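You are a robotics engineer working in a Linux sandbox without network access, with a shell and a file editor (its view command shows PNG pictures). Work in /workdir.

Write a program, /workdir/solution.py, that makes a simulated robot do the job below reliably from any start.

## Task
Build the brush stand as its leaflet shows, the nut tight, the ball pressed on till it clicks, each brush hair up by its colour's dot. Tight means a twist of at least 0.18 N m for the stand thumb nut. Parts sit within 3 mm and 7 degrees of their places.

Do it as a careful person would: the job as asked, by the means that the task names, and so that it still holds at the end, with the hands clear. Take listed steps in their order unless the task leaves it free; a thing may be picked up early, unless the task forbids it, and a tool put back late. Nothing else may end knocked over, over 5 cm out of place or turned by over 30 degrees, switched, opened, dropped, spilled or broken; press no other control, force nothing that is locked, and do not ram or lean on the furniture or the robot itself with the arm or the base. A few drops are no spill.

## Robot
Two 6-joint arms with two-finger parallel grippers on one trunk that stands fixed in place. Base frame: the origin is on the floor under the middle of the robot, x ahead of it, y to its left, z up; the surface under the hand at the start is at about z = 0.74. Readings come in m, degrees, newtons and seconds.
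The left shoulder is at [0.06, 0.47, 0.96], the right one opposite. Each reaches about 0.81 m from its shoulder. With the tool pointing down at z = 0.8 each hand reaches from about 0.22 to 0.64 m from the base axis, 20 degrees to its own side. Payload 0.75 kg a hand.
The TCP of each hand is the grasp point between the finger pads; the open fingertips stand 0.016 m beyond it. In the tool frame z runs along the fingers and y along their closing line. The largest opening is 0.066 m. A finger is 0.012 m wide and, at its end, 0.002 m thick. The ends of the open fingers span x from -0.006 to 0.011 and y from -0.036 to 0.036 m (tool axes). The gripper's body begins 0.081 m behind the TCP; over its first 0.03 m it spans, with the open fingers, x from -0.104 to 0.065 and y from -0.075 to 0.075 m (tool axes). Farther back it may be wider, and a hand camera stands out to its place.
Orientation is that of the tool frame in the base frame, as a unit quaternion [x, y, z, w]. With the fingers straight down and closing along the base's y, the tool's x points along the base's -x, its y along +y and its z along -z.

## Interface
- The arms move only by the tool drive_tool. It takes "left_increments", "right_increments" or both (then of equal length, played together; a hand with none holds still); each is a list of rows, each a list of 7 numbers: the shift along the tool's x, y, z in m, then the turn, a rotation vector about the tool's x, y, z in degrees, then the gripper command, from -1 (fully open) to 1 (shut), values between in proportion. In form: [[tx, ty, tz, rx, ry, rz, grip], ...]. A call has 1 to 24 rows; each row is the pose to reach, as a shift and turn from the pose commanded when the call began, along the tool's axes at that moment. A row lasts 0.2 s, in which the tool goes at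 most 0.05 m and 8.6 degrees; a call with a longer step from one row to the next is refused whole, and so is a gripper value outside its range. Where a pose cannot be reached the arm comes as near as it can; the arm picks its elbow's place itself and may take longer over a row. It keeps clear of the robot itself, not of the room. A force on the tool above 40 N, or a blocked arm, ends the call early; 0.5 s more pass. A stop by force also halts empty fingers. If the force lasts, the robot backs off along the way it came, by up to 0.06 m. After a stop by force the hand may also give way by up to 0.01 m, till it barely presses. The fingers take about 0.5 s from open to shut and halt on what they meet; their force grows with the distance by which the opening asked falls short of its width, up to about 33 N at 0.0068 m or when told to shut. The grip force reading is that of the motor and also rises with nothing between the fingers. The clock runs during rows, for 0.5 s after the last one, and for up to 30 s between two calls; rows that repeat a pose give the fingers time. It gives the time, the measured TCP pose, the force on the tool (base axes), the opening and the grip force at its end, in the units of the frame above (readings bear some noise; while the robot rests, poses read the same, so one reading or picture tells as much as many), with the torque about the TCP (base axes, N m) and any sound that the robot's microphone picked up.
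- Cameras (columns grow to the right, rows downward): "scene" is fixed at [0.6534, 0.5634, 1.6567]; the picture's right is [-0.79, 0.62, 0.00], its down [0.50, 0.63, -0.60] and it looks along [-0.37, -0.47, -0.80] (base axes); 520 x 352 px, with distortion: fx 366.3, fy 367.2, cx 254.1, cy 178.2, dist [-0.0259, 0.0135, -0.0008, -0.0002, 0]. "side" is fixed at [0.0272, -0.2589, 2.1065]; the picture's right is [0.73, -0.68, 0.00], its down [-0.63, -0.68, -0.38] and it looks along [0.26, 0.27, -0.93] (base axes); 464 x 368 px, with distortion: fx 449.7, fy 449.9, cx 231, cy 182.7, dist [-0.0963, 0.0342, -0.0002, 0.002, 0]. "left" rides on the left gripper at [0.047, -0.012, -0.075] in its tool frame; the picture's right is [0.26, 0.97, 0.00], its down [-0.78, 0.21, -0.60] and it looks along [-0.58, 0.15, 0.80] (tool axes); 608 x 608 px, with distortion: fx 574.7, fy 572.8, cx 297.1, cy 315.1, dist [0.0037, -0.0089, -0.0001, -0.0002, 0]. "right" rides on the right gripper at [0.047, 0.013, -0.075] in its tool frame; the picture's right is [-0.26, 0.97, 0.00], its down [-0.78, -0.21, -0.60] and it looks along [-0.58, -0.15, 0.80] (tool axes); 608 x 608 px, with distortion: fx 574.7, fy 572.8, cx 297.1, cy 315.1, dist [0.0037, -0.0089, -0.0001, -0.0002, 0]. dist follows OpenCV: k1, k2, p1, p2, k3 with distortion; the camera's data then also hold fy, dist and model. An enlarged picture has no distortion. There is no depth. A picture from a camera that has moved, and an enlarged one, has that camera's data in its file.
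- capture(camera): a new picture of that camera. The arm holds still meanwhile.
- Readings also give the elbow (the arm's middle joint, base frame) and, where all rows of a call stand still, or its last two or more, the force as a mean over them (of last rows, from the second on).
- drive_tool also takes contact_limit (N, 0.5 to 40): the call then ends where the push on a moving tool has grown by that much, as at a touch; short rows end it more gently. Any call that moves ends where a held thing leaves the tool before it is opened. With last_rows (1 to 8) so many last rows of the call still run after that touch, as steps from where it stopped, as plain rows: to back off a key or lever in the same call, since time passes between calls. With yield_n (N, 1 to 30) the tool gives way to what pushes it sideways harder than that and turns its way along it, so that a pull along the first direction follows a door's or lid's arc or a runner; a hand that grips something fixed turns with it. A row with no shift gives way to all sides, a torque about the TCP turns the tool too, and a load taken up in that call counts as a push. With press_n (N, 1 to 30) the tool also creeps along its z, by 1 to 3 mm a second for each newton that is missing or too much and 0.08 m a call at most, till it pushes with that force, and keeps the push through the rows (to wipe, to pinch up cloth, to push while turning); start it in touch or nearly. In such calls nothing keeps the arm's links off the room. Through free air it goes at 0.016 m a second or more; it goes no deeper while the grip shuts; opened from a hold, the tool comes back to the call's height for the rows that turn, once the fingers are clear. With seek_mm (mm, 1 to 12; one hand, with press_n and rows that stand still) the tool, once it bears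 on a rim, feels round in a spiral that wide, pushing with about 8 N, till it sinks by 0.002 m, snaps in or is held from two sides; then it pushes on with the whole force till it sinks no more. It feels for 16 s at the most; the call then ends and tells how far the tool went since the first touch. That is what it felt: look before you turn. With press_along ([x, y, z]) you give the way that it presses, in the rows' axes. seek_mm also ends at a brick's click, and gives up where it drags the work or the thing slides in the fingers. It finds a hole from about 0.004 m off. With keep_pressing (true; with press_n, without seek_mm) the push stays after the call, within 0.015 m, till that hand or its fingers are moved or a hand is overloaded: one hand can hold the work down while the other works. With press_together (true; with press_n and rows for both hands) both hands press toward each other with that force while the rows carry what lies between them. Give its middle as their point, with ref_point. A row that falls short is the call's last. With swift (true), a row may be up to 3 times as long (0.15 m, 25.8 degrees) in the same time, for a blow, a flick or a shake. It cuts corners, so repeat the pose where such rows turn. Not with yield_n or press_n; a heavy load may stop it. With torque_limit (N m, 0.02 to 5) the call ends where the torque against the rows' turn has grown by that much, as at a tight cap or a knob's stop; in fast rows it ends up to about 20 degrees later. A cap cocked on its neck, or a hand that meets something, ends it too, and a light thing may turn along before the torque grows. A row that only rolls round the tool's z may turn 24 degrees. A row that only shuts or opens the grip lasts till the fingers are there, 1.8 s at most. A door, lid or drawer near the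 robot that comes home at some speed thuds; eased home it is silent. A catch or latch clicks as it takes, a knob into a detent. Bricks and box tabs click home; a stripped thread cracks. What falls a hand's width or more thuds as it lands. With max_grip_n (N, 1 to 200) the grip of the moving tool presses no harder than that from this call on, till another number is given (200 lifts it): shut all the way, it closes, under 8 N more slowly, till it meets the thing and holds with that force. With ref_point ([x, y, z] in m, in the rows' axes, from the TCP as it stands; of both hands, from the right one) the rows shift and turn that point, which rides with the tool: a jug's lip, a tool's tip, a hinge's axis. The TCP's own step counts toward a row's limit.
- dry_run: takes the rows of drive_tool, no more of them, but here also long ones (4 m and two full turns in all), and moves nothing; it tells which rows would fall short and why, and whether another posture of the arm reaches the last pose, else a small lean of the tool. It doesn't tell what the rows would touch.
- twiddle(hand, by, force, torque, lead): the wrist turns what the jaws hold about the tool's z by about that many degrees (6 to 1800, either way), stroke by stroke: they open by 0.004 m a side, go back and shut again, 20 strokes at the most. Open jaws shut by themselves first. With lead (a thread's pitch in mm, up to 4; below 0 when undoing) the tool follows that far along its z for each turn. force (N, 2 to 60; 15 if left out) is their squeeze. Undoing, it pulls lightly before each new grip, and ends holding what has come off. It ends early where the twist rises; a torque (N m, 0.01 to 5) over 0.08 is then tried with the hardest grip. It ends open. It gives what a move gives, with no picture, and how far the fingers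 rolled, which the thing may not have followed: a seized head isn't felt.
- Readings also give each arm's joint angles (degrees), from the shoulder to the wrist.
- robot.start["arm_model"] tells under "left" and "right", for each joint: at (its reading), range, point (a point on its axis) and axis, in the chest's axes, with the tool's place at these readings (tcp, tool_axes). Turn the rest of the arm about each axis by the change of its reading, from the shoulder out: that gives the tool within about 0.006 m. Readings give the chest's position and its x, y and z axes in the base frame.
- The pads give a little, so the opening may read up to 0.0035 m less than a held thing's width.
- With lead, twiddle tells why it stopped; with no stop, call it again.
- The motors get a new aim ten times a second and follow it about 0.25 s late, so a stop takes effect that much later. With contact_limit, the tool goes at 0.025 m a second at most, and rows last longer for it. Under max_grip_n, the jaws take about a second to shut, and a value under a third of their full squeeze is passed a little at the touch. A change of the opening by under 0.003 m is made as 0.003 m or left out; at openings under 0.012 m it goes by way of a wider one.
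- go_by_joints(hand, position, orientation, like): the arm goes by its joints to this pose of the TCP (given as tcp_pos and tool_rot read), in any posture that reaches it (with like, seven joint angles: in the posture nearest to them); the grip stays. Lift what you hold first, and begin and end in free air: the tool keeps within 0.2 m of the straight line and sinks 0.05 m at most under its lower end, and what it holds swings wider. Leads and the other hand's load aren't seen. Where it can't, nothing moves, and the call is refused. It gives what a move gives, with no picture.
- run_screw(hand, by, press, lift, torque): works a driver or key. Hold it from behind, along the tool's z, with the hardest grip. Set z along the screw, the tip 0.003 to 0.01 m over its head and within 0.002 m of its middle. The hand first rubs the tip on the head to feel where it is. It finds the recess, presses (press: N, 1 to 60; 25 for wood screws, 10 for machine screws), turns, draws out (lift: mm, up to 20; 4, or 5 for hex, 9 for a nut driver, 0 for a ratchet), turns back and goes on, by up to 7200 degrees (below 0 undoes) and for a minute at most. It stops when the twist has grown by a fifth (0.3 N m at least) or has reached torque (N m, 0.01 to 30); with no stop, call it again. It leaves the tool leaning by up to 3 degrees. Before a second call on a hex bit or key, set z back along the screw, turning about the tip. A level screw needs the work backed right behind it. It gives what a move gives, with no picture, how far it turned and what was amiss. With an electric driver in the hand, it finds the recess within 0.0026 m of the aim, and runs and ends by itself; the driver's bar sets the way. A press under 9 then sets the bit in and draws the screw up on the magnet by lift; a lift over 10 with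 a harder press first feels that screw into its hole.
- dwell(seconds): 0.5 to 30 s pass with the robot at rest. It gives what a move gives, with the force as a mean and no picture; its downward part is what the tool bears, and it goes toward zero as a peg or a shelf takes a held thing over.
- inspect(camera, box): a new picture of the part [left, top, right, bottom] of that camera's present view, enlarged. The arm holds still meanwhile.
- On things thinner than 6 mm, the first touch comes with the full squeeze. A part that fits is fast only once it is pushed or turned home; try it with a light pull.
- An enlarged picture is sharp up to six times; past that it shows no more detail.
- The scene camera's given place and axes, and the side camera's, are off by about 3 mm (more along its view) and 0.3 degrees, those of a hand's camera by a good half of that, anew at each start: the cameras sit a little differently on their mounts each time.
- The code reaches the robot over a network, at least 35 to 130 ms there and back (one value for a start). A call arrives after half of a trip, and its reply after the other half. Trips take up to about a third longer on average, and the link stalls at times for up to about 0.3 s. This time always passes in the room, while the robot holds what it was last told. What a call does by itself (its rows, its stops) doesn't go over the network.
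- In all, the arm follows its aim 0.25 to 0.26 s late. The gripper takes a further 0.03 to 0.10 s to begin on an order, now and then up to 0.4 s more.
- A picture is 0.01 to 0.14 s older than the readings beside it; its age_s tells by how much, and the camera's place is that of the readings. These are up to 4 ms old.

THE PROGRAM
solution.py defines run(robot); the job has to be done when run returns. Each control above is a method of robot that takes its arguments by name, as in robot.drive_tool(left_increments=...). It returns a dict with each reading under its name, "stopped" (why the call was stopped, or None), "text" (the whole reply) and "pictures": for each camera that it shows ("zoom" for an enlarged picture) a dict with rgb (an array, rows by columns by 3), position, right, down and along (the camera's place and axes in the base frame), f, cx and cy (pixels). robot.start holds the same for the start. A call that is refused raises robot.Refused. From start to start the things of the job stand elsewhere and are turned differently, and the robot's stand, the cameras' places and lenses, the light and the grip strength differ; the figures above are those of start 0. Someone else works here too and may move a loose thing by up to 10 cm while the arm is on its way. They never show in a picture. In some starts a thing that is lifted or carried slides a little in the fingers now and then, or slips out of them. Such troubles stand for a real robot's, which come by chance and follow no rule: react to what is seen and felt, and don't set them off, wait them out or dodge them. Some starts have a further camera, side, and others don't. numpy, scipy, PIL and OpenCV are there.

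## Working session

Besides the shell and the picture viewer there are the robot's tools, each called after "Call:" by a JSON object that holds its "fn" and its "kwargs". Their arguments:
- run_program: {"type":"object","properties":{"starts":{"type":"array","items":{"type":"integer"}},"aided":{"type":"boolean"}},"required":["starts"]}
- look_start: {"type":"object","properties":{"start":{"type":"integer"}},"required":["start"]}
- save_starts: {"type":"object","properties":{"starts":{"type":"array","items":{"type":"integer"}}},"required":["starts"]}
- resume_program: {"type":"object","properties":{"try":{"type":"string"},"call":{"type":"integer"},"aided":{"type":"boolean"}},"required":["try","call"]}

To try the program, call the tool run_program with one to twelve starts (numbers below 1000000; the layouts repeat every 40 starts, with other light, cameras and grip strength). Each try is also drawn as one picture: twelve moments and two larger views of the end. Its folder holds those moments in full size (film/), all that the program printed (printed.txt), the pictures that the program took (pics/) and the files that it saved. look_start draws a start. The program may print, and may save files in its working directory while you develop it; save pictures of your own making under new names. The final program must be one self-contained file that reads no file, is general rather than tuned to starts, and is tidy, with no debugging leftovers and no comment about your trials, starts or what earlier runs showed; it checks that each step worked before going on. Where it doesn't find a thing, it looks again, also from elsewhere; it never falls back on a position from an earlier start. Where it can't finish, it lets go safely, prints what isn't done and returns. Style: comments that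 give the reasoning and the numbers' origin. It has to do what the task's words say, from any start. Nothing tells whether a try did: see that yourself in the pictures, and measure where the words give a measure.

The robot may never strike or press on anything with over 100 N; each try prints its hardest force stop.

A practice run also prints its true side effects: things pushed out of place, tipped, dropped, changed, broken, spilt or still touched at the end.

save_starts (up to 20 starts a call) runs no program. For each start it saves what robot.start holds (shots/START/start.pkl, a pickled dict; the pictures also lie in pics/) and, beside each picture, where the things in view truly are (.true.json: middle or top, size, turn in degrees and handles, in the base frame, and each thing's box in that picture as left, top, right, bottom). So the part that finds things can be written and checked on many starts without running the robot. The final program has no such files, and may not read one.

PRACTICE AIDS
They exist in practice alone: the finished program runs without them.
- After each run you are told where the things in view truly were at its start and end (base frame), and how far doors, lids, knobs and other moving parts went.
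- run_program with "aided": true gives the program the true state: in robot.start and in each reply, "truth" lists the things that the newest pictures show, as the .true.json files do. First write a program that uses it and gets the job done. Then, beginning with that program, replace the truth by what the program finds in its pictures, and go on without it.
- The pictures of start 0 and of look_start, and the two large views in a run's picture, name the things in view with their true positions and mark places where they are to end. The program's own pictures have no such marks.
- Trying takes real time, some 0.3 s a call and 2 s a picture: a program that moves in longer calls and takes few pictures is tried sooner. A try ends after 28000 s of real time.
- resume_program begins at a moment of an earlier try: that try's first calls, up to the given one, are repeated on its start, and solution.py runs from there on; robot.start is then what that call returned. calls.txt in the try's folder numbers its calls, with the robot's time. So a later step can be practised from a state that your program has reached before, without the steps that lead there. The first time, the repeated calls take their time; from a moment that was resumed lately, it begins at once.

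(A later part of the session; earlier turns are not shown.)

```bash
cd /workdir && cat src/e_arm.py src/f_kit.py
```

```text
# ---------------------------------------------------------------------------
# One arm: where it truly is, and moving it there without touching anything
# ---------------------------------------------------------------------------

# How far the readings may be out, as standard deviations: six joint zeros, the
# shoulder's place (3) and lean (2), the camera's place (3) and turn (3) on the hand.
ERROR_SIZES = np.r_[[0.4 * DEG] * 3, [2 * DEG] * 3, [4 * MM] * 3, [0.5 * DEG] * 2, [1.5 * MM] * 3, [0.15 * DEG] * 3]
# A joint rests off its command by a sag per N m of weight, and stops short of
# it by a friction band (both from commands against readings in free air).
SAG = np.array([0, 0.165, 0.1, 0.75, 0.3, 0.7]) * DEG
BAND = np.array([0.08, 0.3, 0.3, 0.16, 0.19, 0.18]) * DEG
BAND_PER_LOAD = np.array([0, 0.065, 0.03, 0, 0, 0]) * DEG


class Trouble(Exception):
    """A step did not work; it may be tried again."""


@functools.lru_cache(maxsize=None)
def hand_balls(opening_mm, sign):
    """The hand as balls (x, y, z, radius) in the tool's frame, from pictures of it by the other hand."""
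    balls = [(x, y, -86, 17) for x in (-11, 7) for y in range(-64, 65, 16)]
    balls += [(0, 0, -115, 36), (0, 0, -150, 32), (0, 0, -180, 32), (0, 0, -205, 32)]
    balls += [(-38, 0, -114, 15), (-68, 0, -120, 28), (-90, 0, -112, 28)]
    balls += [(35, -8 * sign, -90, 9), (54, -13 * sign, -82, 14)]
    balls += [(x, sense * (opening_mm / 2 + 14), -64, 14) for x in (-13, 3, 19) for sense in (-1, 1)]
    balls = list(np.array(balls) * MM)
    for sense, height in itertools.product((-1, 1), (16, 13, 9, 5, 0, -5, -11, -17, -24, -31, -39, -47, -55)):
        corners = finger_corners(opening_mm * MM, sense, height * MM)
        for start, end in zip(corners, np.roll(corners, 1, axis=0)):
            count = math.ceil(norm(end - start) / (7 * MM))
            balls += [(*point, 0) for point in np.linspace(start, end, count, endpoint=False)]
    return np.array(balls)


def gap(balls, things):
    """The least distance from these balls to those things."""
    least = 1.0
    for thing in things:
        local = (balls[:, :3] - thing.frame[:3, 3]) @ thing.frame[:3, :3]
        near = ((local - thing.shape.middle) ** 2).sum(1) < (thing.shape.size + balls[:, 3] + min(least, 0.03)) ** 2
        if near.any():
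            least = min(least, (thing.shape.distance(local[near]) - balls[near, 3]).min())
    return least


class Arm:
    def __init__(self, robot, side, obstacles):
        self.robot, self.side, self.obstacles = robot, side, obstacles
        self.sign = 1 if side == "left" else -1
        self.senses = np.array([-self.sign, 1, 1, -self.sign, 1, -self.sign])
        start = robot.start
        self.shoulder = np.round(np.add(start["chest position"], start["arm_model"][side]["point"][1]), 3)
        self.set_errors(np.zeros(len(ERROR_SIZES)))
        self.heard_snap = False
        self.read(start)
        self.mount = inverse(self.reported) @ camera_pose(start["pictures"][side])
        self.mount_doubt = 4 * MM
        self.gains = np.ones(3)
        self.other = None
        self.grip = -1.0
        self.load, self.in_hand = None, None
        self.command, self.aim, self.trend = self.joints, self.joints, np.zeros(6)
        self.command_known = False
        self.unlucky = []

    # -- where the arm is

    def read(self, reply):
        self.reported = pose(Rotation.from_quat(reply[f"{self.side}_tool_rot"]).as_matrix(),
                             reply[f"{self.side}_tcp_pos"])
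        self.joints = np.delete(reply[f"{self.side}_joint angles"], 2) * DEG * self.senses
        self.opening = reply[f"{self.side}_grip_width"]
        self.twist = reply[f"{self.side}_moment"][2]
        self.heard_snap |= "snap" in str(reply.get("heard"))

    def set_errors(self, errors):
        self.errors = errors
        self.base = pose(turn([*errors[9:11], 0]), self.shoulder + errors[6:9])

    def nominal(self, joints):
        return shifted(links(joints)[0], self.shoulder)

    def forward(self, joints):
        return self.base @ links(joints + self.errors[:6])[0]

    def corrected(self, reported, joints):
        """The true pose for a reported one; the pose reading is finer than the joints'."""
        return self.forward(joints) @ inverse(self.nominal(joints)) @ reported

    @property
    def tool(self):
        return self.corrected(self.reported, self.joints)

    @property
    def true_mount(self):
        return nudged(self.mount, self.errors[11:])

    # -- planning

    def solutions(self, tool):
        return [joints - self.errors[:6] for joints in postures(inverse(self.base) @ tool)]

    def reach(self, tool, near=None):
        """The posture for a pose, nearest to near or else least twisted; None if there is none."""
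        near = np.zeros(6) if near is None else near
        return min(self.solutions(tool), key=lambda joints: abs(joints - near).sum(), default=None)

    def straight(self, joints, goal, step=5 * MM):
        """Postures along the straight way from these joints to a pose; None if the arm can't follow it."""
        start = self.forward(joints)
        move = difference(goal, start)
        count = max(1, math.ceil(max(norm(move[:3]), 0.1 * norm(move[3:])) / step))
        path = [joints]
        for k in range(1, count + 1):
            path.append(self.reach(nudged(start, move * k / count), path[-1]))
            # A jump means that the wrist flips or passes its straight, singular posture.
            if path[-1] is None or abs(path[-1] - path[-2]).max() > 4 * DEG + 1.2 * DEG * step / MM:
                return None
        return path[1:]

    def arc(self, joints, centre, angle):
        """Postures that turn the tool about the upright through centre, as far as the arm can follow."""
        start, path = self.forward(joints), [joints]
        for part in np.linspace(0, angle, math.ceil(abs(angle) / (6 * DEG)) + 1)[1:]:
            step = self.straight(path[-1], pose(about_z(part), centre) @ shifted(start, -centre), 15 * MM)
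            if step is None:
                break
            path += step
        return path[1:]

    def looking(self, target, distance, azimuth, tilt, roll=0.0, row=-0.22):
        """The pose that shows the target in the upper part of the picture, clear of the fingers."""
        rotation = tool_axes(azimuth, tilt, roll)
        return pose(rotation, target - rotation @ apply(self.mount, distance * unit(np.array([0, row, 1.0]))))

    def balls(self, joints, opening=None, carried=None):
        """Arm, hand and what it carries (a shape and its pose in the hand) as balls in the room."""
        tool, elbow, wrist, _ = links(joints + self.errors[:6])
        hand = hand_balls(round((self.opening if opening is None else opening) / MM), self.sign)
        if carried:
            hand = np.vstack([hand, np.pad(apply(carried[1], carried[0].skin), ((0, 0), (0, 1)))])
        limbs = np.vstack([np.linspace(0 * elbow, elbow, 6), np.linspace(elbow, wrist, 10)])
        points = apply(self.base, np.vstack([apply(tool, hand[:, :3]), limbs]))
        return np.c_[points, np.r_[hand[:, 3], [0.045] * 6, [0.032] * 10]]

    def bulk(self, joints):
        return Thing(f"{self.side} arm", Cluster(self.balls(joints, carried=self.carried)), np.eye(4))

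    def surroundings(self):
        """All that the arm must keep off, the other arm included."""
        return self.obstacles() + [self.other.bulk(self.other.joints)]

    @property
    def carried(self):
        return (self.load.shape, self.in_hand) if self.load else None

    def route(self, goal):
        """Corners of a free way to a posture; None if none is found.

        The direct way is tried first, then ways with the shoulder raised. Failing
        these, two trees of chance steps grow from the ends into open air till they meet.
        """
        def room(joints):
            return gap(self.balls(joints, carried=self.carried), things)

        @functools.lru_cache(maxsize=None)
        def clear(a, b):
            a, b = np.array(a), np.array(b)
            count = 2 + int(abs(b - a) @ (0.6, 0.6, 0.45, 0.2, 0.22, 0.12) / 0.015)
            for joints in np.linspace(a, b, count)[np.argsort(np.arange(count) % 5, kind="stable")]:
                # Lagging joints stray by a centimetre, so keep 2 cm, but less where an end is that tight.
                place = self.forward(joints)[:3, 3]
                if room(joints) < min(0.02, *(there - MM + 0.15 * norm(place - end) for end, there in ends)):
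                    return False
            return True

        def free(*corners):
            return all(clear(tuple(a), tuple(b)) for a, b in itertools.pairwise(sparing_wrist(corners)))

        def branch(tree):
            return max(tree, key=lambda node: node[0] + chance.normal(0, 0.01))[1]

        things, start, chance = self.surroundings(), self.joints, np.random.default_rng(0)
        ends = [(self.forward(end)[:3, 3], min(room(end), max(room(bent(end, end)), 5 * MM))) for end in (start, goal)]
        lifts = np.pad([(0, 0), (-7, 0), (-14, 8), (-22, 4), (-38, 18)], ((0, 0), (1, 3))) * DEG
        for a, b in sorted(itertools.product(range(5), repeat=2), key=sum):
            if free(*(way := [start, *np.clip([start + lifts[a], goal + lifts[b]], LOWEST, HIGHEST), goal])):
                return sparing_wrist(way)[1:]
        trees = [(0, [start])], [(0, [goal])]
        for _, tree in itertools.product(range(500), trees):
            path = branch(tree)
            step = chance.uniform(0.1, 1) * chance.normal(lifts[1], np.array([12, 10, 15, 25, 20, 30]) * DEG)
            if free(path[-1], joints := np.clip(path[-1] + step, LOWEST, HIGHEST)):
                tree.append((min(room(joints), 0.04) + 0.1 * min(self.forward(joints)[2, 3] - TABLE, 0.35), path + [joints]))
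                early, late = (branch(side) for side in trees)
                if free(early[-1], late[-1]):
                    rest, way = early + late[::-1], [start]
                    while len(rest) > 1:
                        rest = next(rest[k:] for k in range(len(rest) - 1, 0, -1) if k == 1 or free(rest[0], rest[k]))
                        way.append(rest[0])
                    return sparing_wrist(way)[1:]
        return None

    # -- moving

    def jump(self, goal):
        """Go to a near posture by the joints. Unlike rows, this needs no knowledge of the last command."""
        joints = goal - SAG * gravity_torques(goal)
        tool = self.nominal(joints)
        self.check(joints, self.robot.go_by_joints(
            hand=self.side, position=tool[:3, 3].tolist(), orientation=Rotation.from_matrix(tool[:3, :3]).as_quat().tolist(),
            like=np.insert(joints * self.senses / DEG, 2, 0).tolist()))
        self.aim, self.command_known = goal, True

    def check(self, command, reply):
        """Take in a move's reply. If it stopped, fell short or took another posture, the command is unknown."""
        self.read(reply)
        self.command = command
        if reply["stopped"] or "out of reach" in reply["text"] or abs(self.joints - command).max() > 20 * DEG:
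            self.command, self.aim, self.command_known = self.joints, self.joints, False
            raise Trouble(reply["stopped"] or f"the {self.side} arm did not get there")

    def follow(self, path, pace=1.0, rest=2, push=0.0, **options):
        """Drive through these postures, leading each joint by its sag and friction.

        push is a force with which the fingertips are to bear down.
        """
        commands = [self.command]
        for joints in path:
            step = joints - self.aim
            self.trend = np.where(abs(step) > 0.02 * DEG, np.sign(step), self.trend)
            self.aim = joints
            load = gravity_torques(joints, push)
            goal = joints - SAG * load + self.trend * (BAND + BAND_PER_LOAD * abs(load))
            commands += self.rows_between(commands[-1], goal, pace)
        self.send(commands[1:] + commands[-1:] * rest, **options)

    def rows_between(self, start, goal, pace):
        """A joint move cut into rows that keep under a row's 0.05 m and 8.6 degrees."""
        count = 1
        while True:
            rows = np.linspace(start, goal, count + 1)
            poses = [self.nominal(joints) for joints in rows]
            steps = np.linalg.norm(np.reshape([difference(a, b) for a, b in zip(poses, poses[1:])], (-1, 2, 3)), axis=2)
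            excess = max(*steps.max(0) / (0.04, 8 * DEG), abs(goal - start).max() / count / (14 * DEG)) / pace
            if excess <= 1:
                return list(rows[1:])
            count = math.ceil(count * excess)

    def send(self, commands, **options):
        for begin in range(0, len(commands), 24):
            batch = commands[begin:begin + 24]
            back = inverse(self.nominal(self.command))
            steps = [back @ self.nominal(joints) for joints in batch]
            rows = [[*step[:3, 3].tolist(), *(turn_vector(step) / DEG).tolist(), self.grip] for step in steps]
            self.check(batch[-1], self.robot.drive_tool(**{f"{self.side}_increments": rows}, **options))

    def travel(self, goal):
        """Go to a posture through free air. Rows can't bend the wrist through straight, so that is left to a jump."""
        if not self.command_known:
            self.jump(self.joints)
        corners = [] if np.allclose(goal, self.aim) else self.route(goal)
        if corners is None:
            raise Trouble(f"no free way for the {self.side} arm")
        for _, (corner, *rest) in itertools.groupby(corners, key=lambda joints: joints[4] > 0):
            if corner[4] * self.aim[4] < 0:
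                self.jump(corner)
            self.follow([corner, *rest], pace=0.8)

    def slide(self, goal, step=5 * MM, **options):
        """Go straight to a pose, a step to a row."""
        path = self.straight(self.aim, goal, step)
        if path is None:
            raise Trouble(f"the {self.side} arm can't go straight there")
        self.follow(path, **options)

    @property
    def aimed(self):
        return self.forward(self.aim)

    def move_to(self, goal, step=5 * MM, **options):
        """Slide to a pose, allowing for the amount by which the tool now misses its aim."""
        self.slide(nudged(goal, difference(self.aimed, self.tool)), step, **options)

    def move_by(self, shift, step=5 * MM, **options):
        self.slide(shifted(self.aimed, shift), step, **options)

    def home_in(self, goal, tolerance):
        """Bring the load to a pose from above.

        Each arrival scatters by half a millimetre, and friction spoils small corrections.
        So it arrives anew, always from the same side, until one arrival is good.
        """
        aim = goal @ inverse(self.in_hand)
        run_up = 12 * MM * Z + 4 * MM * np.cross(Z, unit(goal[:3, 3] - self.shoulder))
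        for attempt in range(1, 11):
            self.slide(shifted(aim, run_up), 7 * MM, rest=0)
            self.slide(aim, 3 * MM, rest=0)
            here = self.tool @ self.in_hand
            miss = difference(goal, here)
            if max(norm(miss[:2]) / tolerance, abs(miss[2]) / (2.5 * MM), norm(miss[3:]) / (1.5 * DEG)) < 0.4 + 0.07 * attempt:
                return
            aim = nudged(here, miss * max(1 / attempt, 0.4)) @ inverse(here) @ aim

    def wiggle(self, radius):
        """Once round a small level circle, which frees the joints' friction and a part on a chamfer."""
        ring = [shifted(self.aimed, shift) for shift in circle(0 * Z, radius, 8)[0]]
        self.follow([joints for goal in ring if (joints := self.reach(goal, self.aim)) is not None] + [self.aim])

    def park(self):
        """Draw back in front of the own shoulder, out of the other arm's way."""
        self.travel(self.reach(pose(tool_axes(0, 0), self.shoulder + (0.2, 0, 0.12))))

    def open(self, width=WIDEST):
        grip = float(max(1 - 2 * width / WIDEST, -1))
        if grip != self.grip:
            self.grip = grip
            self.send([self.command] * 2)

    def shut(self):
        self.grip = 1.0
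        self.send([self.command] * 4)

    def holds(self, part):
        """Whether the shut fingers stand as wide as the part; their pads give by up to 3.5 mm."""
        return self.grip == 1 and -4.5 * MM < self.opening - part.width < 1.5 * MM

    # -- looking

    def look(self):
        return View(self.robot.capture(camera=self.side)["pictures"][self.side], self)

    def look_closely(self, point, radius):
        """An enlarged picture of a ball of this radius about the point."""
        picture = self.robot.start["pictures"][self.side]
        width = picture["rgb"].shape[1]
        local = apply(inverse(self.tool @ self.true_mount), point)
        scale = picture["f"] / max(local[2], 0.02)
        # Six times is as much as the camera resolves.
        half = int(np.clip(radius * scale, width / 12, width / 2))
        x, y = np.clip(local[:2] * scale + (picture["cx"], picture["cy"]), half, width - half).astype(int).tolist()
        reply = self.robot.inspect(camera=self.side, box=[x - half, y - half, x + half, y + half])
        return View(reply["pictures"]["zoom"], self)


# ---------------------------------------------------------------------------
# The kit. Sizes are in mm, measured in enlarged pictures from several sides.
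# ---------------------------------------------------------------------------

TABLE = 0.740
TABLE_EDGE = 0.21
MAT = TABLE + 12 * MM
TIGHT = 0.18
ROD_TOP = 146 * MM
POST_SHOULDER = 115 * MM
HOLE_RING = 40 * MM
# The sockets' floor is 3 mm above the underside of their disc, which sits at 44 mm.
SOCKET_FLOOR = 47 * MM
BOARD_SIDES = (0.32, 0.80)
BOARD_GREY = np.array([128.0, 135.0, 133.0])
# The leaflet is an A3 tent card whose face leans back by 35 degrees.
LEAFLET_SIDES = (0.297, 0.42)
LEAFLET_LEAN = 35 * DEG

# The dots, anticlockwise from above as on the leaflet.
COLOURS = ("white", "black", "purple", "blue", "green", "yellow", "orange", "red")
# A paint is: hue and its spread (degrees), least and most saturation, least and most value.
PAINTS = {
    "white": (0, 180, 0.0, 0.14, 0.64, 2.0),
    "black": (0, 180, 0.0, 0.50, 0.0, 0.35),
    "purple": (270, 22, 0.35, 1.0, 0.15, 2.0),
    "blue": (222, 22, 0.40, 1.0, 0.15, 2.0),
    "green": (125, 30, 0.35, 1.0, 0.15, 2.0),
    "yellow": (52, 11, 0.58, 1.0, 0.35, 2.0),
    "orange": (26, 12, 0.66, 1.0, 0.45, 2.0),
    "red": (0, 12, 0.50, 1.0, 0.28, 2.0),
    "brown": (22, 11, 0.22, 0.64, 0.12, 0.62),
    "brass": (45, 14, 0.45, 1.0, 0.20, 2.0),
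    "wood": (48, 26, 0.16, 0.60, 0.45, 2.0),
    "grey": (0, 180, 0.0, 0.16, 0.3, 2.0),
}


class Part(Thing):
    """A loose part.

    width is its diameter where it is gripped, and floor the height in it down
    to which the fingertips go. slants are the angles between the fingers and
    its axis at which it can be fitted, best first. rests are the leans of its
    axis at which it comes to rest. drop is how far above its seat it is let go.
    A reversible part fits either way up, and a keyed one has a square hole.
    """

    def __init__(self, name, shape, paint, width, floor, slants, rests=(0,), drop=0, reversible=False, keyed=False):
        super().__init__(name, shape, paint=paint)
        self.width, self.floor, self.drop = width * MM, floor * MM, drop * MM
        self.slants, self.rests = slants, np.array(rests) * DEG
        self.reversible, self.keyed = reversible, keyed
        self.coat = shape.skin
        self.seat = None
        self.guesses = []
        self.taken = self.fitted = False
        self.doubtful = True

    def either_way(self):
        """Its pose and, if it is reversible, the same with the other end taken as its top."""
        return [self.frame] + [self.frame @ pose(about_y(math.pi), self.shape.height * Z)] * self.reversible


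def foot_shape():
    # The white dot is a mere outline and the rim is rounded, so neither gives a clear edge.
    dots = station_circles(65 * MM, 14.2 * MM, 6.9 * MM, 24)[1:]
    post = [line(a, b, 24) for a, b in zip(square(5 * MM, 14 * MM), square(5 * MM, POST_SHOULDER))]
    return Turned([(0, 0), (76, 0), (76, 14), (4.9, 14), (4.9, 115), (2.9, 118), (2.9, 145), (2, 146), (0, 146)],
                  dots + post, slice(5, None))


def hubbed(rim, height, marks=()):
    """A dish or disc round the hub that they all have, with its square hole."""
    profile = [(5, 0), *rim, (12.5, rim[-1][1]), (12.5, height), (5, height)]
    return Turned(profile, square_edges(5.25 * MM, height * MM) + list(marks), slice(1, -1))


def tube(outer, inner, height):
    return Turned([(inner, 0), (outer, 0), (outer, height), (inner, height)])


def ball_shape():
    """It is turned in six bands, and can rest on each; its hole is in the flat one."""
    marks = [circle(0 * Z, 7 * MM, 30), circle(0 * Z, 4.3 * MM, 20), circle(1.2 * MM * Z, 3.2 * MM, 20)]
    shape = Turned([(0, 9), (3.2, 9), (3.2, 1.2), (4.3, 0), (7, 0), (10.5, 4), (12, 10), (10.5, 16), (6.5, 20.5), (0, 22)],
                   marks, smooth=True)
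    shape.middle = 10 * MM * Z
    return shape


def brush_shape(ferrule):
    """All handles swell alike over their length, which ends where the ferrule begins."""
    handle = [(radius, share * ferrule) for radius, share in
              ((2.2, 0.003), (3.25, 0.25), (4.4, 0.5), (4.8, 0.62), (5.0, 0.76), (4.85, 0.86), (4.45, 0.93), (3.8, 1))]
    return Turned([(0, 0), *handle, (3.7, 175), (0, 190)], [circle(ferrule * MM * Z, 3.8 * MM, 20)], slice(0, 9), rims=False)


def furniture():
    """The table, and the robot's own deck with the 25 mm by which the robot keeps clear of it."""
    return [Thing("table", Slab((1.0, 1.6, 0.1)), pose(position=(TABLE_EDGE + 0.5, 0, TABLE - 0.05)), close=True),
            Thing("deck", Block((0.4, 1.3, 0.1)), pose(position=(-0.01, 0, 0.808)))]


def board_fixtures(board):
    """The board, given the middle of its top, and what is fixed on it."""
    blocks = [("far rack", (30, 210, 35), (30, -256)), ("near rack", (30, 210, 35), (-60, -256)),
              ("washer's rest", (32, 7, 8), (-110, 45)), ("peg", (14, 14, 12), (45, 135))]
    things = [Thing(name, Block(np.array(sides) * MM), board @ pose(position=np.r_[place, sides[2] / 2] * MM), paint="wood")
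              for name, sides, place in blocks]
    return things + [Thing("board", Slab((*BOARD_SIDES, 0.04)), shifted(board, -0.02 * Z), close=True)]


def rack_holes(board):
    return apply(board, [(x * MM, (-256 + 55 * k) * MM, 0) for x in (30, -60) for k in (-1.5, -0.5, 0.5, 1.5)])


def stack_parts():
    """What goes on the post, in the leaflet's order, each seated on the one before."""
    nut = Turned([(3.35, 0), (7.5, 0), (7.5, 5), (13, 5), (13, 13), (12, 14), (3.35, 14)])
    parts = [
        Part("drip dish", hubbed([(54, 0), (56, 8), (53.5, 8), (51, 3)], 16),
             "white", 25, 5.5, (50, 55, 45), keyed=True),
        Part("short sleeve", tube(11.5, 7.55, 14), "black", 23, 3, (48, 55, 42), (0, 90, 35), reversible=True),
        Part("socket disc", hubbed([(50, 0), (50, 11)], 23, station_circles(HOLE_RING, 11 * MM, 5.15 * MM)),
             "wood", 25, 13.5, (32, 25, 40, 50), keyed=True),
        Part("long sleeve", tube(11.5, 7.55, 34), "black", 23, 16, (25, 15, 35, 45, 55), (0, 90, 35), reversible=True),
        Part("guide disc", hubbed([(50, 0), (50, 5.2), (49.3, 6)], 18, station_circles(HOLE_RING, 6 * MM, 5.7 * MM)),
             "brown", 25, 8.5, (25, 15, 35, 45, 55), keyed=True),
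        Part("washer", tube(11, 3.5, 3), "red", 22, -1, (10, 18, 26, 35), drop=2.2, reversible=True),
        Part("thumb nut", nut, "brass", 26, 2, (18, 26, 35, 45), (0, 42, 90, 180), drop=5.6),
        Part("ball", ball_shape(), "brown", 24, 3, (10, 18, 26, 35, 45), (0, 49, 76, 104, 132, 167), drop=2),
    ]
    height = 14 * MM
    for part in parts:
        part.seat = pose(position=height * Z)
        height += part.shape.height
    # The ball does not reach the nut, for its hole is only 9 mm deep.
    parts[-1].seat = pose(position=(ROD_TOP - 9 * MM) * Z)
    return parts


def brush_parts():
    ferrules = dict(white=137, black=134.5, purple=142, blue=145.5, green=139.5, yellow=144, orange=148, red=151.5)
    brushes = [Part(f"{colour} brush", brush_shape(ferrules[colour]), colour, 10, 108, (45, 35, 55, 65, 78, 88),
                    (0, 89), drop=2) for colour in COLOURS]
    for index, brush in enumerate(brushes):
        brush.seat = pose(position=station(index, HOLE_RING, SOCKET_FLOOR))
        brush.coat = brush.coat[brush.coat[:, 2] < (ferrules[COLOURS[index]] + 1) * MM]
    return brushes
```

```bash
cd /workdir && cat src/h_planning.py
```

```text
# ---------------------------------------------------------------------------
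# Choosing an arm and a grip that suit both ends of a move
# ---------------------------------------------------------------------------

# The pads pinch a part's axis 6 mm behind the fingertips.
PINCH = 6 * MM
# From this far back along the fingers the camera sees a part above the fingertips.
BACK_OFF = 45 * MM

# slant is the angle in degrees between the fingers and the part's axis, and floor the
# height in the part of the fingertips' lower corner. In a shallow grip that corner
# stays 1.3 mm inside the part's outline, so that one lying flat can be taken.
# Only the ball can be held with a roll, the pads not square to its axis.
Grip = collections.namedtuple("Grip", "slant floor shallow roll", defaults=[0])


@functools.lru_cache(maxsize=50000)
def holding(part, azimuth, grip):
    """The tool's pose in the frame of a part that it holds from this azimuth."""
    sine, cosine = abs(math.sin(grip.slant * DEG)), abs(math.cos(grip.slant * DEG))
    depth, floor = PINCH, grip.floor
    if grip.shallow and part.slender:
        depth = (np.interp(floor, *part.shape.profile.T[::-1]) - 1.3 * MM - 5.6 * MM * cosine) / max(sine, 0.5)
    elif grip.shallow and abs(grip.slant) < 70:
        floor = max(floor, 1.3 * MM)
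    pinch = pose(tool_axes(azimuth * DEG, grip.slant * DEG, grip.roll * DEG), (floor + depth * cosine + 5.6 * MM * sine) * Z)
    return pinch @ pose(position=(-FINGER_MIDDLE, 0, depth - FINGER_TIP))


def grip_of(in_hand):
    """The azimuth and grip nearest to how a part sits in the hand."""
    tool = inverse(in_hand)
    sense = 1 if np.cross(tool[:3, 2], tool[:3, 1])[2] > 0 else -1
    if abs(tool[2, 1]) < 0.15:
        azimuth, roll = heading(tool[:, 1]) - math.pi / 2, 0
    else:
        azimuth, roll = heading(sense * tool[:, 2]), math.atan(-tool[2, 1] / tool[2, 0])
    slant = math.atan2(tool[:3, 2] @ level(azimuth), -tool[2, 2])
    height = apply(tool, (FINGER_MIDDLE, 0, FINGER_TIP - PINCH))[2]
    floor = height - PINCH * abs(math.cos(slant)) - 5.6 * MM * abs(math.sin(slant))
    return azimuth / DEG, Grip(slant / DEG, floor, True, roll / DEG)


def behind(tool, distance):
    return tool @ pose(position=-distance * Z)


def spare(path):
    """The least angle that is left to a joint's stop."""
    return np.minimum(path - LOWEST, HIGHEST - path).min()


def strain(path):
    """How unfit postures are for fine work: near full stretch or a joint's stop, wrist nearly straight or much twisted."""
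    path = np.array(path)
    pitch = abs(path[:, 4]).min()
    return (max(0, 3 - path[:, 2].min() / (20 * DEG)) + max(0, 7 - 1.5 * spare(path) / DEG) + max(0, 2.5 - pitch / (10 * DEG))
            + max(0, 10 - pitch / DEG) + 0.15 * abs(path[:, 3]).max() + 0.1 * abs(path[:, 5]).max())


class Stance:
    """A posture that holds a part at rest, with the ways from there upward and back along the fingers."""

    def __init__(self, arm, part, frame, azimuth, grip, hold, joints, lift, things):
        self.arm, self.part, self.frame, self.azimuth, self.grip = arm, part, frame, azimuth, grip
        self.hold, self.joints, self.lift, self.things = hold, joints, lift, things
        # What has gone wrong once is better tried in another way.
        self.strain = strain([joints]) + 2 * sum(abs(joints - other).max() < 12 * DEG for other in arm.unlucky)
        self.above = self.behind = self.opening = None

    def crowding(self):
        """The cost of these ways, with the best opening of the fingers; infinite if there is no room.

        It is worked out only when asked for, and sets the ways' ends and the opening.
        """
        arm, tool = self.arm, self.frame @ self.hold
        # In a shallow grip the fingertips are meant to touch the ground.
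        margin = -0.8 * MM if self.grip.shallow else 1 * MM
        if gap(arm.balls(self.joints, self.part.width), self.things) < margin:
            return math.inf
        up, back = (arm.straight(self.joints, goal, 15 * MM) for goal in (shifted(tool, self.lift * Z), behind(tool, BACK_OFF)))
        if not (up and back):
            return math.inf
        self.above, self.behind, path = up[-1], back[-1], [self.joints, *back, *up]
        close = [thing for thing in self.things if thing.close] + [Thing("itself", self.part.shape, self.frame)]
        strangers = [thing for thing in self.things if not thing.close]
        least = math.inf
        for play, cost in ((14 * MM, 0), (7 * MM, 0.7)):
            room = 12 * MM
            for joints in path:
                balls = arm.balls(joints, self.part.width + play)
                room = min(room, gap(balls, strangers)) if gap(balls, close) > margin else -1
                if room < margin + 1 * MM:
                    break
            else:
                if (cost := cost + 3 * (1 - room / (12 * MM))) < least:
                    least, self.opening = cost, self.part.width + play
            if least <= 0.7:
                break
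        return least + strain(path) - strain(path[:1])

    def needs(self, part, frame):
        """Whether the arm needs the room that a part would take in this pose."""
        things = [Thing(part.name, part.shape, frame)]
        return any(gap(self.arm.balls(joints, self.opening), things) < 12 * MM for joints in (self.joints, self.above, self.behind))


@contextlib.contextmanager
def wary_of(stance):
    """The stance counts as unlucky unless what is done with it comes to its end."""
    stance.arm.unlucky.append(stance.joints)
    yield
    stance.arm.unlucky.pop()


def headroom(part, frame, things):
    """How far above this pose a part is clear, by 3 mm, of the post or hole that it stands on or in."""
    tops = ground(frame[:3, 3] + grid((18 * MM, 18 * MM), 3 * MM), things)[..., 2]
    return max(tops.max() - apply(frame, part.shape.skin)[:, 2].min(), 0) + 3 * MM


def stances(arms, part, frames, grips):
    """All stances within reach for a part in one of these poses, the fingers level or pointing down."""
    found, things = [], [thing for thing in arms[0].obstacles() if thing is not part]
    for frame in frames:
        lift = max(headroom(part, frame, things) + 14 * MM, 30 * MM)
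        for grip, azimuth in itertools.product(grips, range(0, 360, 10)):
            tool = frame @ (hold := holding(part, azimuth, grip))
            if tool[2, 2] < 0.05:
                found += [Stance(arm, part, frame, azimuth, grip, hold, joints, lift, things)
                          for arm in arms for joints in arm.solutions(tool) if spare(joints) > 1 * DEG]
    return found


def last_resort(arms, part):
    """A stance in which the very fingertips get hold of a small part, bred from chance ones; or None.

    The pads may come askew, for they turn the part square as they shut. Both
    they and the part reach at least 2.5 mm beyond the point that is pinched.
    """
    def judged(arm, spin, values):
        azimuth, tilt, roll, across, depth, height = values = np.clip(values, least, most)
        rotation = tool_axes(heading(part.middle - arm.shoulder) + azimuth * DEG, tilt * DEG, (spin + roll) * DEG)
        tool = (pose(rotation, apply(part.frame, height * Z))
                @ pose(position=(across * MM - FINGER_MIDDLE, 0, depth * MM - FINGER_TIP)))
        askew = 0 if part.shape.smooth else abs(rotation[:, 1] @ part.axis)
        if askew > 0.7 or (joints := arm.reach(tool)) is None or spare(joints) < 1 * DEG:
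            return []
        hold, balls = inverse(part.frame) @ tool, arm.balls(joints, part.width + 7 * MM)
        stance = Stance(arm, part, part.frame, *grip_of(inverse(hold)), hold, joints, 30 * MM, things)
        crowding = max(0, 3 - 3 * gap(balls, things) / MM) + max(0, 3 - gap(balls, strangers) / (4 * MM))
        return [(stance.strain + crowding + 12 * askew + 0.4 * (abs(across) - depth), stance, spin, values)]

    things = [thing for thing in arms[0].obstacles() if thing is not part]
    strangers, chance = [thing for thing in things if not thing.close], np.random.default_rng(0)
    low, high = (part.shape.middle[2],) * 2 if part.shape.smooth else (2.5 * MM, part.shape.height - 2.5 * MM)
    least, most = np.array([(-70, -20, -25, -3.5, 2.5, low), (70, 80, 25, 3.5, 6, high)])
    found = [item for arm, spin in itertools.product(arms, (0, 180))
             for values in chance.uniform(least, most, (4000, 6)) for item in judged(arm, spin, values)]
    for spread in (0.08, 0.06, 0.04, 0.03, 0.02, 0.01):
        found += [item for _, stance, spin, values in sorted(found, key=first)[:40] * 15
                  for item in judged(stance.arm, spin, chance.normal(values, spread * (most - least)))]
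    return next((stance for _, stance, _, _ in sorted(found, key=first) if stance.crowding < math.inf), None)


def best_move(starts, ends):
    """The best two stances, one of each, that have the same grip; None if there are none."""
    pairs, alike = [], collections.defaultdict(list)
    for end in ends:
        alike[end.arm, end.grip].append(end)
    for start in starts:
        for end in alike[start.arm, start.grip]:
            if not start.part.keyed or (start.azimuth - end.azimuth) % 90 == 0:
                effort = 0.5 * start.strain + end.strain + 0.1 * abs(start.joints - end.joints).sum()
                pairs.append((effort + 0.03 * abs(end.grip.slant - end.part.slants[0]), start, end))
    least, best = math.inf, None
    for cost, start, end in sorted(pairs, key=first):
        if cost < least and cost + end.crowding < least and cost + end.crowding + start.crowding < least:
            least, best = cost + end.crowding + start.crowding, (start, end)
    return best


def vantage(arm, points, screens, wish, avoid=()):
    """A posture from which the camera sees these points past the screens.

    wish gives the cost of a direction of view, and avoid is room to be left free.
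    """
    target, options, things = np.mean(points, axis=0), [], [*arm.surroundings(), *avoid]
    for distance, azimuth, tilt in itertools.product((0.17, 0.22, 0.28, 0.36), range(-75, 76, 15), (-15, 0, 15, 30, 42)):
        tool = arm.looking(target, distance, heading(target - arm.shoulder) + azimuth * DEG, tilt * DEG)
        if (joints := arm.reach(tool)) is not None and strain([joints]) < 4:
            eye = (tool @ arm.mount)[:3, 3]
            hidden = np.mean([gap(np.pad(np.linspace(point, eye, 60)[4:], ((0, 0), (0, 1))), screens) < 2 * MM for point in points])
            options.append((wish(unit(target - eye)) + 3 * (distance + hidden) + 0.05 * abs(joints - arm.joints).sum(), joints))
    roomy = (joints for _, joints in sorted(options, key=first) if gap(arm.balls(joints), things) > 20 * MM)
    for joints in itertools.islice(roomy, 4):
        if arm.route(joints) is not None:
            return joints
    raise Trouble(f"the {arm.side} arm has nowhere to look from")
```

```bash
cd /workdir && cat src/i_bench.py
```

```text
# ---------------------------------------------------------------------------
# The bench: what is where, and the looking that keeps this true
# ---------------------------------------------------------------------------

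class Bench:
    def __init__(self, robot):
        self.robot = robot
        self.foot = Thing("foot", foot_shape(), close=True, paint="white")
        self.foot_doubtful = False
        self.stack, self.brushes = stack_parts(), brush_parts()
        self.parts = self.stack + self.brushes
        _, _, self.sockets, _, self.guide, _, self.nut, self.ball = self.stack
        # Until the bench has been seen, all the room up to a standing brush's hair counts as taken.
        self.fixtures = [Thing("unknown", Block((1.0, 1.6, 0.2)), pose(position=(0.65, 0, TABLE + 0.105)))]
        self.board = None
        self.arms = left, right = [Arm(robot, side, self.obstacles) for side in ("left", "right")]
        left.other, right.other = right, left
        self.chance = np.random.default_rng(0)

    def others(self, *but):
        return [thing for thing in (self.foot, *self.fixtures, *self.parts) if thing.frame is not None and thing not in but]

    def obstacles(self):
        """All that stands in the arms' way. A brush that isn't surely elsewhere may be in any empty hole of the racks."""
        things = self.others(*(arm.load for arm in self.arms))
        missing = [brush for brush in self.brushes if not brush.taken and (brush.frame is None or brush.doubtful and brush.axis[2] < 0.9)]
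        if missing and self.board is not None:
            things += [Thing("unseen brush", missing[0].shape, pose(position=hole)) for hole in rack_holes(self.board)
                       if not any(thing.slender and norm((thing.frame[:3, 3] - hole)[:2]) < 0.02 for thing in self.others())]
        return things

    def stand(self):
        return [self.foot] + [part for part in self.stack if part.fitted]

    def place_of(self, part):
        """Where a part belongs. A brush follows the holes, for the discs have some play on the post."""
        seat = self.foot.frame @ part.seat
        if not (part.slender and self.guide.fitted):
            return seat
        low, high = (min((apply(disc.frame, station(k, HOLE_RING, 3 * MM)) for k in range(8)),
                         key=lambda hole: norm(hole - seat[:3, 3])) for disc in (self.sockets, self.guide))
        return pose(None, (*(low + high)[:2] / 2, seat[2, 3]))

    def centre(self, part):
        """The post centres a part better than a picture can tell. Its turn stays as measured, and a nut's or ball's height."""
        place = self.place_of(part)[:3, 3]
        if part in (self.nut, self.ball):
            place[2] = part.frame[2, 3]
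        part.frame, part.close = pose(about_z(heading(part.frame[:, 0])), place), True

    def nearer_arm(self, point):
        """The arm nearer to a point, with its fingers out of the picture and the other arm out of its way."""
        arm = min(self.arms, key=lambda arm: norm(arm.shoulder - point))
        arm.other.park()
        arm.open()
        return arm

    # -- the survey

    def overlook(self, arm, target):
        """A picture of a place from high above, as steep as the arm can reach."""
        arm.open()
        for tilt in range(-15, 50, 10):
            joints = arm.reach(arm.looking(target, 0.42, heading(target - arm.shoulder), tilt * DEG))
            if joints is not None and gap(arm.balls(joints), arm.surroundings()) > 10 * MM:
                arm.travel(joints)
                break
        return arm.look()

    def sweep(self, arm, shift=0 * Z):
        """Overlapping pictures of an arm's half of the bench."""
        rows = (0.02, 0.18, 0.34) if arm.side == "left" else (-0.08, -0.22, -0.36)
        views = [self.overlook(arm, self.foot.frame[:3, 3] + shift * (1, arm.sign, 0) + (x, y, 0))
                 for k, y in enumerate(rows) for x in (-0.21, -0.05, 0.11)[::(-1) ** k]]
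        arm.park()
        return views

    def circle_foot(self, arm):
        """Pictures of the foot from postures as unlike each other as can be had."""
        target, things, options = apply(self.foot.frame, 40 * MM * Z), arm.surroundings(), []
        for distance, azimuth, tilt, roll in self.chance.uniform((0.22, -50, 0, -60), (0.42, 50, 50, 60), (600, 4)):
            azimuth = heading(target - arm.shoulder) + azimuth * DEG
            joints = arm.reach(arm.looking(target, distance, azimuth, tilt * DEG, roll * DEG, row=-0.1))
            if joints is not None and gap(arm.balls(joints), things) > 20 * MM:
                options.append((distance, joints))
        if not options:
            raise Trouble(f"the {arm.side} arm can't get a view of the foot")
        options = np.array([joints for _, joints in sorted(options, key=first)[:60]])
        weights, chosen, views = (3, 3, 2, 1, 1, 1), [arm.joints], []
        for _ in range(8):
            chosen.append(options[cdist(options * weights, np.multiply(chosen, weights)).min(1).argmax()])
        for joints in sorted(chosen[1:], key=lambda joints: joints[3]):
            arm.travel(joints)
            views.append(arm.look())
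        return views

    def survey(self):
        """Calibrate both arms on the foot, whose dots make a good target, and find everything else."""
        views, sightings = [], []

        def take_in(new):
            views.extend(new)
            sightings.extend(Sighting(view, fit) for view in new if (fit := find_foot(self.foot.shape, view)))
            if sightings:
                self.foot.frame, _ = calibrate(self.arms, sightings)

        for arm in self.arms:
            arm.set_errors(0 * arm.errors)
            arm.park()
        for y, x in itertools.product((0, 0.25, -0.2), (0.5, 0.3)):
            if not sightings:
                take_in([self.overlook(self.arms[0], np.array([x, y, MAT]) + self.chance.uniform(-0.03, 0.03, 3))])
        if not sightings:
            raise Trouble("the foot is not to be seen")
        for arm in self.arms:
            take_in(self.circle_foot(arm))
            take_in(self.sweep(arm))
        # A sound sighting misfits by 2 to 5 standard deviations. A few worse ones
        # are bad fits; more of them mean that the foot was moved meanwhile.
        for _ in range(5):
            self.foot.frame, misfits = calibrate(self.arms, sightings)
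            if misfits.max() < 8:
                break
            del sightings[misfits.argmax()]
        if misfits.max() > 20 or any(sum(sighting.view.arm is arm for sighting in sightings) < 5 for arm in self.arms):
            raise Trouble("the views of the foot don't agree")
        # The foot stands 3 cm beyond the board's middle, unless it has been moved.
        board = self.foot.frame @ pose(position=-0.03 * X)
        for view in views:
            view.arm.mount_doubt = 1.5 * MM
            view.relocate()
        self.find_fixtures(views, board)
        self.find(self.parts, views)

    def find_fixtures(self, views, board):
        for view in views:
            view.balance(board)
        self.board = find_board(views, board)
        self.fixtures = [*furniture(), *board_fixtures(self.board), find_leaflet(views, self.board)]

    # -- finding things again

    def find(self, parts, views, sides=(0.54, 1.2)):
        """Look for parts on and round the board: the large ones first, for they may hide the small."""
        for view in views:
            view.balance(self.board)
        cells = apply(self.board, 0.03 * X) + grid(sides, CELL)
        holes = np.array([*rack_holes(self.board), *(self.place_of(brush)[:3, 3] for brush in self.brushes if self.guide.fitted)])
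        for kind in ((True, False), (False, True), (False, False)):
            find_parts([part for part in parts if (part.keyed, part.slender) == kind], views, cells, holes, self.others())

    def take_stock(self):
        """Find all loose parts anew, each time from somewhat other places. Those not seen keep their last place."""
        self.arms[1].park()
        shift = self.chance.uniform((-0.07, -0.06, 0), (0.07, 0.08, 0))
        views = [view for arm in self.arms for view in self.sweep(arm, shift)]
        before = {part: part.frame for part in self.parts if not part.fitted}
        for part in before:
            part.frame = None
        self.find_fixtures(views, self.board)
        self.find(list(before), views, (0.62, 1.5))
        for part, frame in before.items():
            if part.frame is None:
                part.frame, part.doubtful = frame, True

    def views_round(self, points, radius, screens):
        """Three enlarged pictures of a place, from low down, across its length and from directions unlike each other."""
        def wish(direction):
            return (2 * abs(direction[2] + 0.55) + 40 * abs(direction @ (points[-1] - points[0]))
                    + 4 * max((direction @ unit(middle - view.eye) for view in views), default=0))

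        middle, views = np.mean(points, axis=0), []
        arm = self.nearer_arm(middle)
        for _ in range(3):
            arm.travel(vantage(arm, points, screens, wish))
            views.append(arm.look_closely(middle, radius))
            views[-1].balance(self.board)
        return views

    def confirm(self, part):
        """Look closely where a part is believed to be. If it is there, take its exact pose; else forget its place."""
        others = self.others(part)
        for _ in range(2):
            believed = part.middle
            views = self.views_round(apply(part.frame, np.outer((0.5, 1.5), part.shape.middle)), part.shape.size + 18 * MM, others)
            part.frame = examine(part, part.frame, views, others)
            if likeness(part, part.frame, views, others) < 0.4:
                part.frame = None
                return False
            # Farther off than this, it may have been cut by a picture's edge.
            if norm(part.middle - believed) < 10 * MM:
                break
        return True

    def guesses(self, part):
        """Where to look for a part: where it was last, at its place, round about, and then anywhere on the bench."""
        last = self.place_of(part) if part.frame is None else part.frame
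        if part.frame is not None:
            yield last
            if norm((last - self.place_of(part))[:2, 3]) < 10 * MM:
                yield shifted(self.place_of(part), part.drop * Z)
        yield from part.guesses
        spot = np.array([*last[:2, 3], MAT])
        arm = self.nearer_arm(spot)
        self.find([part], [self.overlook(arm, target) for target in circle(spot, 0.11, 5)[0]])
        yield from part.guesses[:4]
        self.take_stock()
        yield from part.guesses

    def locate(self, part):
        tried = []
        for guess in self.guesses(part):
            middle, part.frame = apply(guess, part.shape.middle), None
            if all(norm(middle - other) > 10 * MM for other in tried):
                tried.append(middle)
                part.frame = guess
                if self.confirm(part):
                    part.guesses = []
                    return
        raise Trouble(f"the {part.name} is not to be seen")

    def move_stand(self, frame):
        """Take the foot to be in this pose, level on the board, and all that is on it to have gone along."""
        back, self.foot.frame = inverse(self.foot.frame), pose(about_z(heading(frame[:, 0])), (*frame[:2, 3], MAT))
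        for part in self.parts:
            if part.fitted:
                part.frame = self.foot.frame @ back @ part.frame

    def fit_disc(self, disc, views, doubt):
        """A fit of a disc on the post; its square hole lets it turn by 4 degrees either way."""
        return max((Fit(disc.shape, disc.frame @ pose(about_z(angle * DEG)), views, [doubt, doubt, 0.3 * MM, 1e-4, 1e-4, 4 * DEG],
                        self.others(disc), reach=10) for angle in (0, -4, 4, -8, 8)), key=lambda fit: fit.hits)

    def locate_stand(self):
        """Find the foot again, with all that is on it, and see how the discs with the holes are turned."""
        arm = self.nearer_arm(self.foot.middle)
        for target in circle(self.foot.middle, 0.06, 5)[0]:
            if fit := find_foot(Group(self.stand()), self.overlook(arm, target)):
                self.move_stand(fit.frame)
                break
        loose = self.others(self.foot, *(part for part in self.parts if part.fitted))
        views = self.views_round([apply(self.foot.frame, 55 * MM * Z)], 0.1, loose)
        fit = Fit(self.foot.shape, self.foot.frame, views, [3 * MM] * 3 + [1e-4, 1e-4, 3 * DEG], self.others(self.foot),
                  pivot=0 * Z, reach=14)
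        if fit.support < 0.45:
            raise Trouble("the stand is not to be seen")
        self.move_stand(fit.frame)
        self.foot_doubtful = False
        for disc in (self.sockets, self.guide):
            if disc.fitted:
                disc.frame = self.fit_disc(disc, views, 0.5 * MM).frame
                self.centre(disc)

    # -- measuring from close by

    def measure(self, part, views, reach, doubt=(3 * MM, 3 * MM, 1.5 * MM)):
        """Refine the pose of a part at rest that is within reach of where it is believed to be."""
        others, lean = self.others(part), (2 if part.keyed else 0.3) * DEG
        slips = [(aligned(part, part.frame, view, reach, others) - part.frame)[:3, 3] for view in views]
        doubt, axes = [*doubt, lean, lean, 5 * DEG], None
        if part.slender:
            # One camera sees only a short piece of it, which tells little of its lean or its place along itself.
            lean = (0.05 if views[0].arm is views[-1].arm else 2) * DEG
            doubt, axes = [2 * MM, 2 * MM, 0.3 * MM, lean, lean, lean], part.frame[:3, :3]
        fit = max((Fit(part.shape, part.frame, views, doubt, others, axes=axes, reach=10, slips=slips)
                   for slips in (0, slips)), key=lambda fit: fit.hits)
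        # Where nothing is, grain and chance edges give a support of up to a third.
        if fit.support < 0.42:
            raise Trouble(f"the {part.name} is not where it should be")
        part.frame = fit.frame

    def stand_shift(self, view):
        """How far from its known place a view shows the stand, which is the error left in that view's pose."""
        stand = self.stand()
        fit = Fit(Group(stand), self.foot.frame, [view], [0.5 * MM] * 3 + [1e-4] * 3, self.others(*stand), reach=10)
        shift = (fit.frame - self.foot.frame)[:3, 3]
        if fit.count > 100 and (fit.support < 0.35 or norm(shift[:2]) > 3 * MM):
            self.foot_doubtful = True
            raise Trouble("the stand has moved")
        return shift * (fit.hits > 60)

    def watch(self, arm, views):
        """Measure how the load sits in the hand; it may have slid or swivelled between the pads."""
        part, tool, others = arm.load, arm.tool, self.others(arm.load)
        pinch = apply(inverse(arm.in_hand), (FINGER_MIDDLE, 0, FINGER_TIP - PINCH))

        def fit_from(guess):
            return Fit(part.shape, guess, views, [1 * MM, 0.5 * MM, 1 * MM, 0.7 * DEG, 3 * DEG, 2 * DEG], others,
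                       axes=tool[:3, :3], pivot=pinch, reach=10)

        fit = fit_from(tool @ arm.in_hand)
        if fit.support < 0.75:
            # Each step swings the part's far end by about 3 mm. One outline of the ball can't tell its swing.
            at_pinch, step = tool @ arm.in_hand @ pose(position=pinch), 3 * MM / part.shape.size * tool[:3, 1]
            guesses = [nudged(at_pinch, np.r_[0 * Z, k * step]) @ pose(position=-pinch)
                       for k in ([0] if part.shape.smooth else range(-6, 7))]
            slid = max((fit_from(aligned(part, guess, views[-1], 8 * MM, others)) for guess in guesses), key=lambda fit: fit.hits)
            fit = slid if slid.hits > 1.15 * fit.hits else fit
        if fit.support < 0.42 or not arm.holds(part):
            raise Trouble(f"the {part.name} has slipped")
        part.frame, arm.in_hand = fit.frame, inverse(tool) @ fit.frame
```

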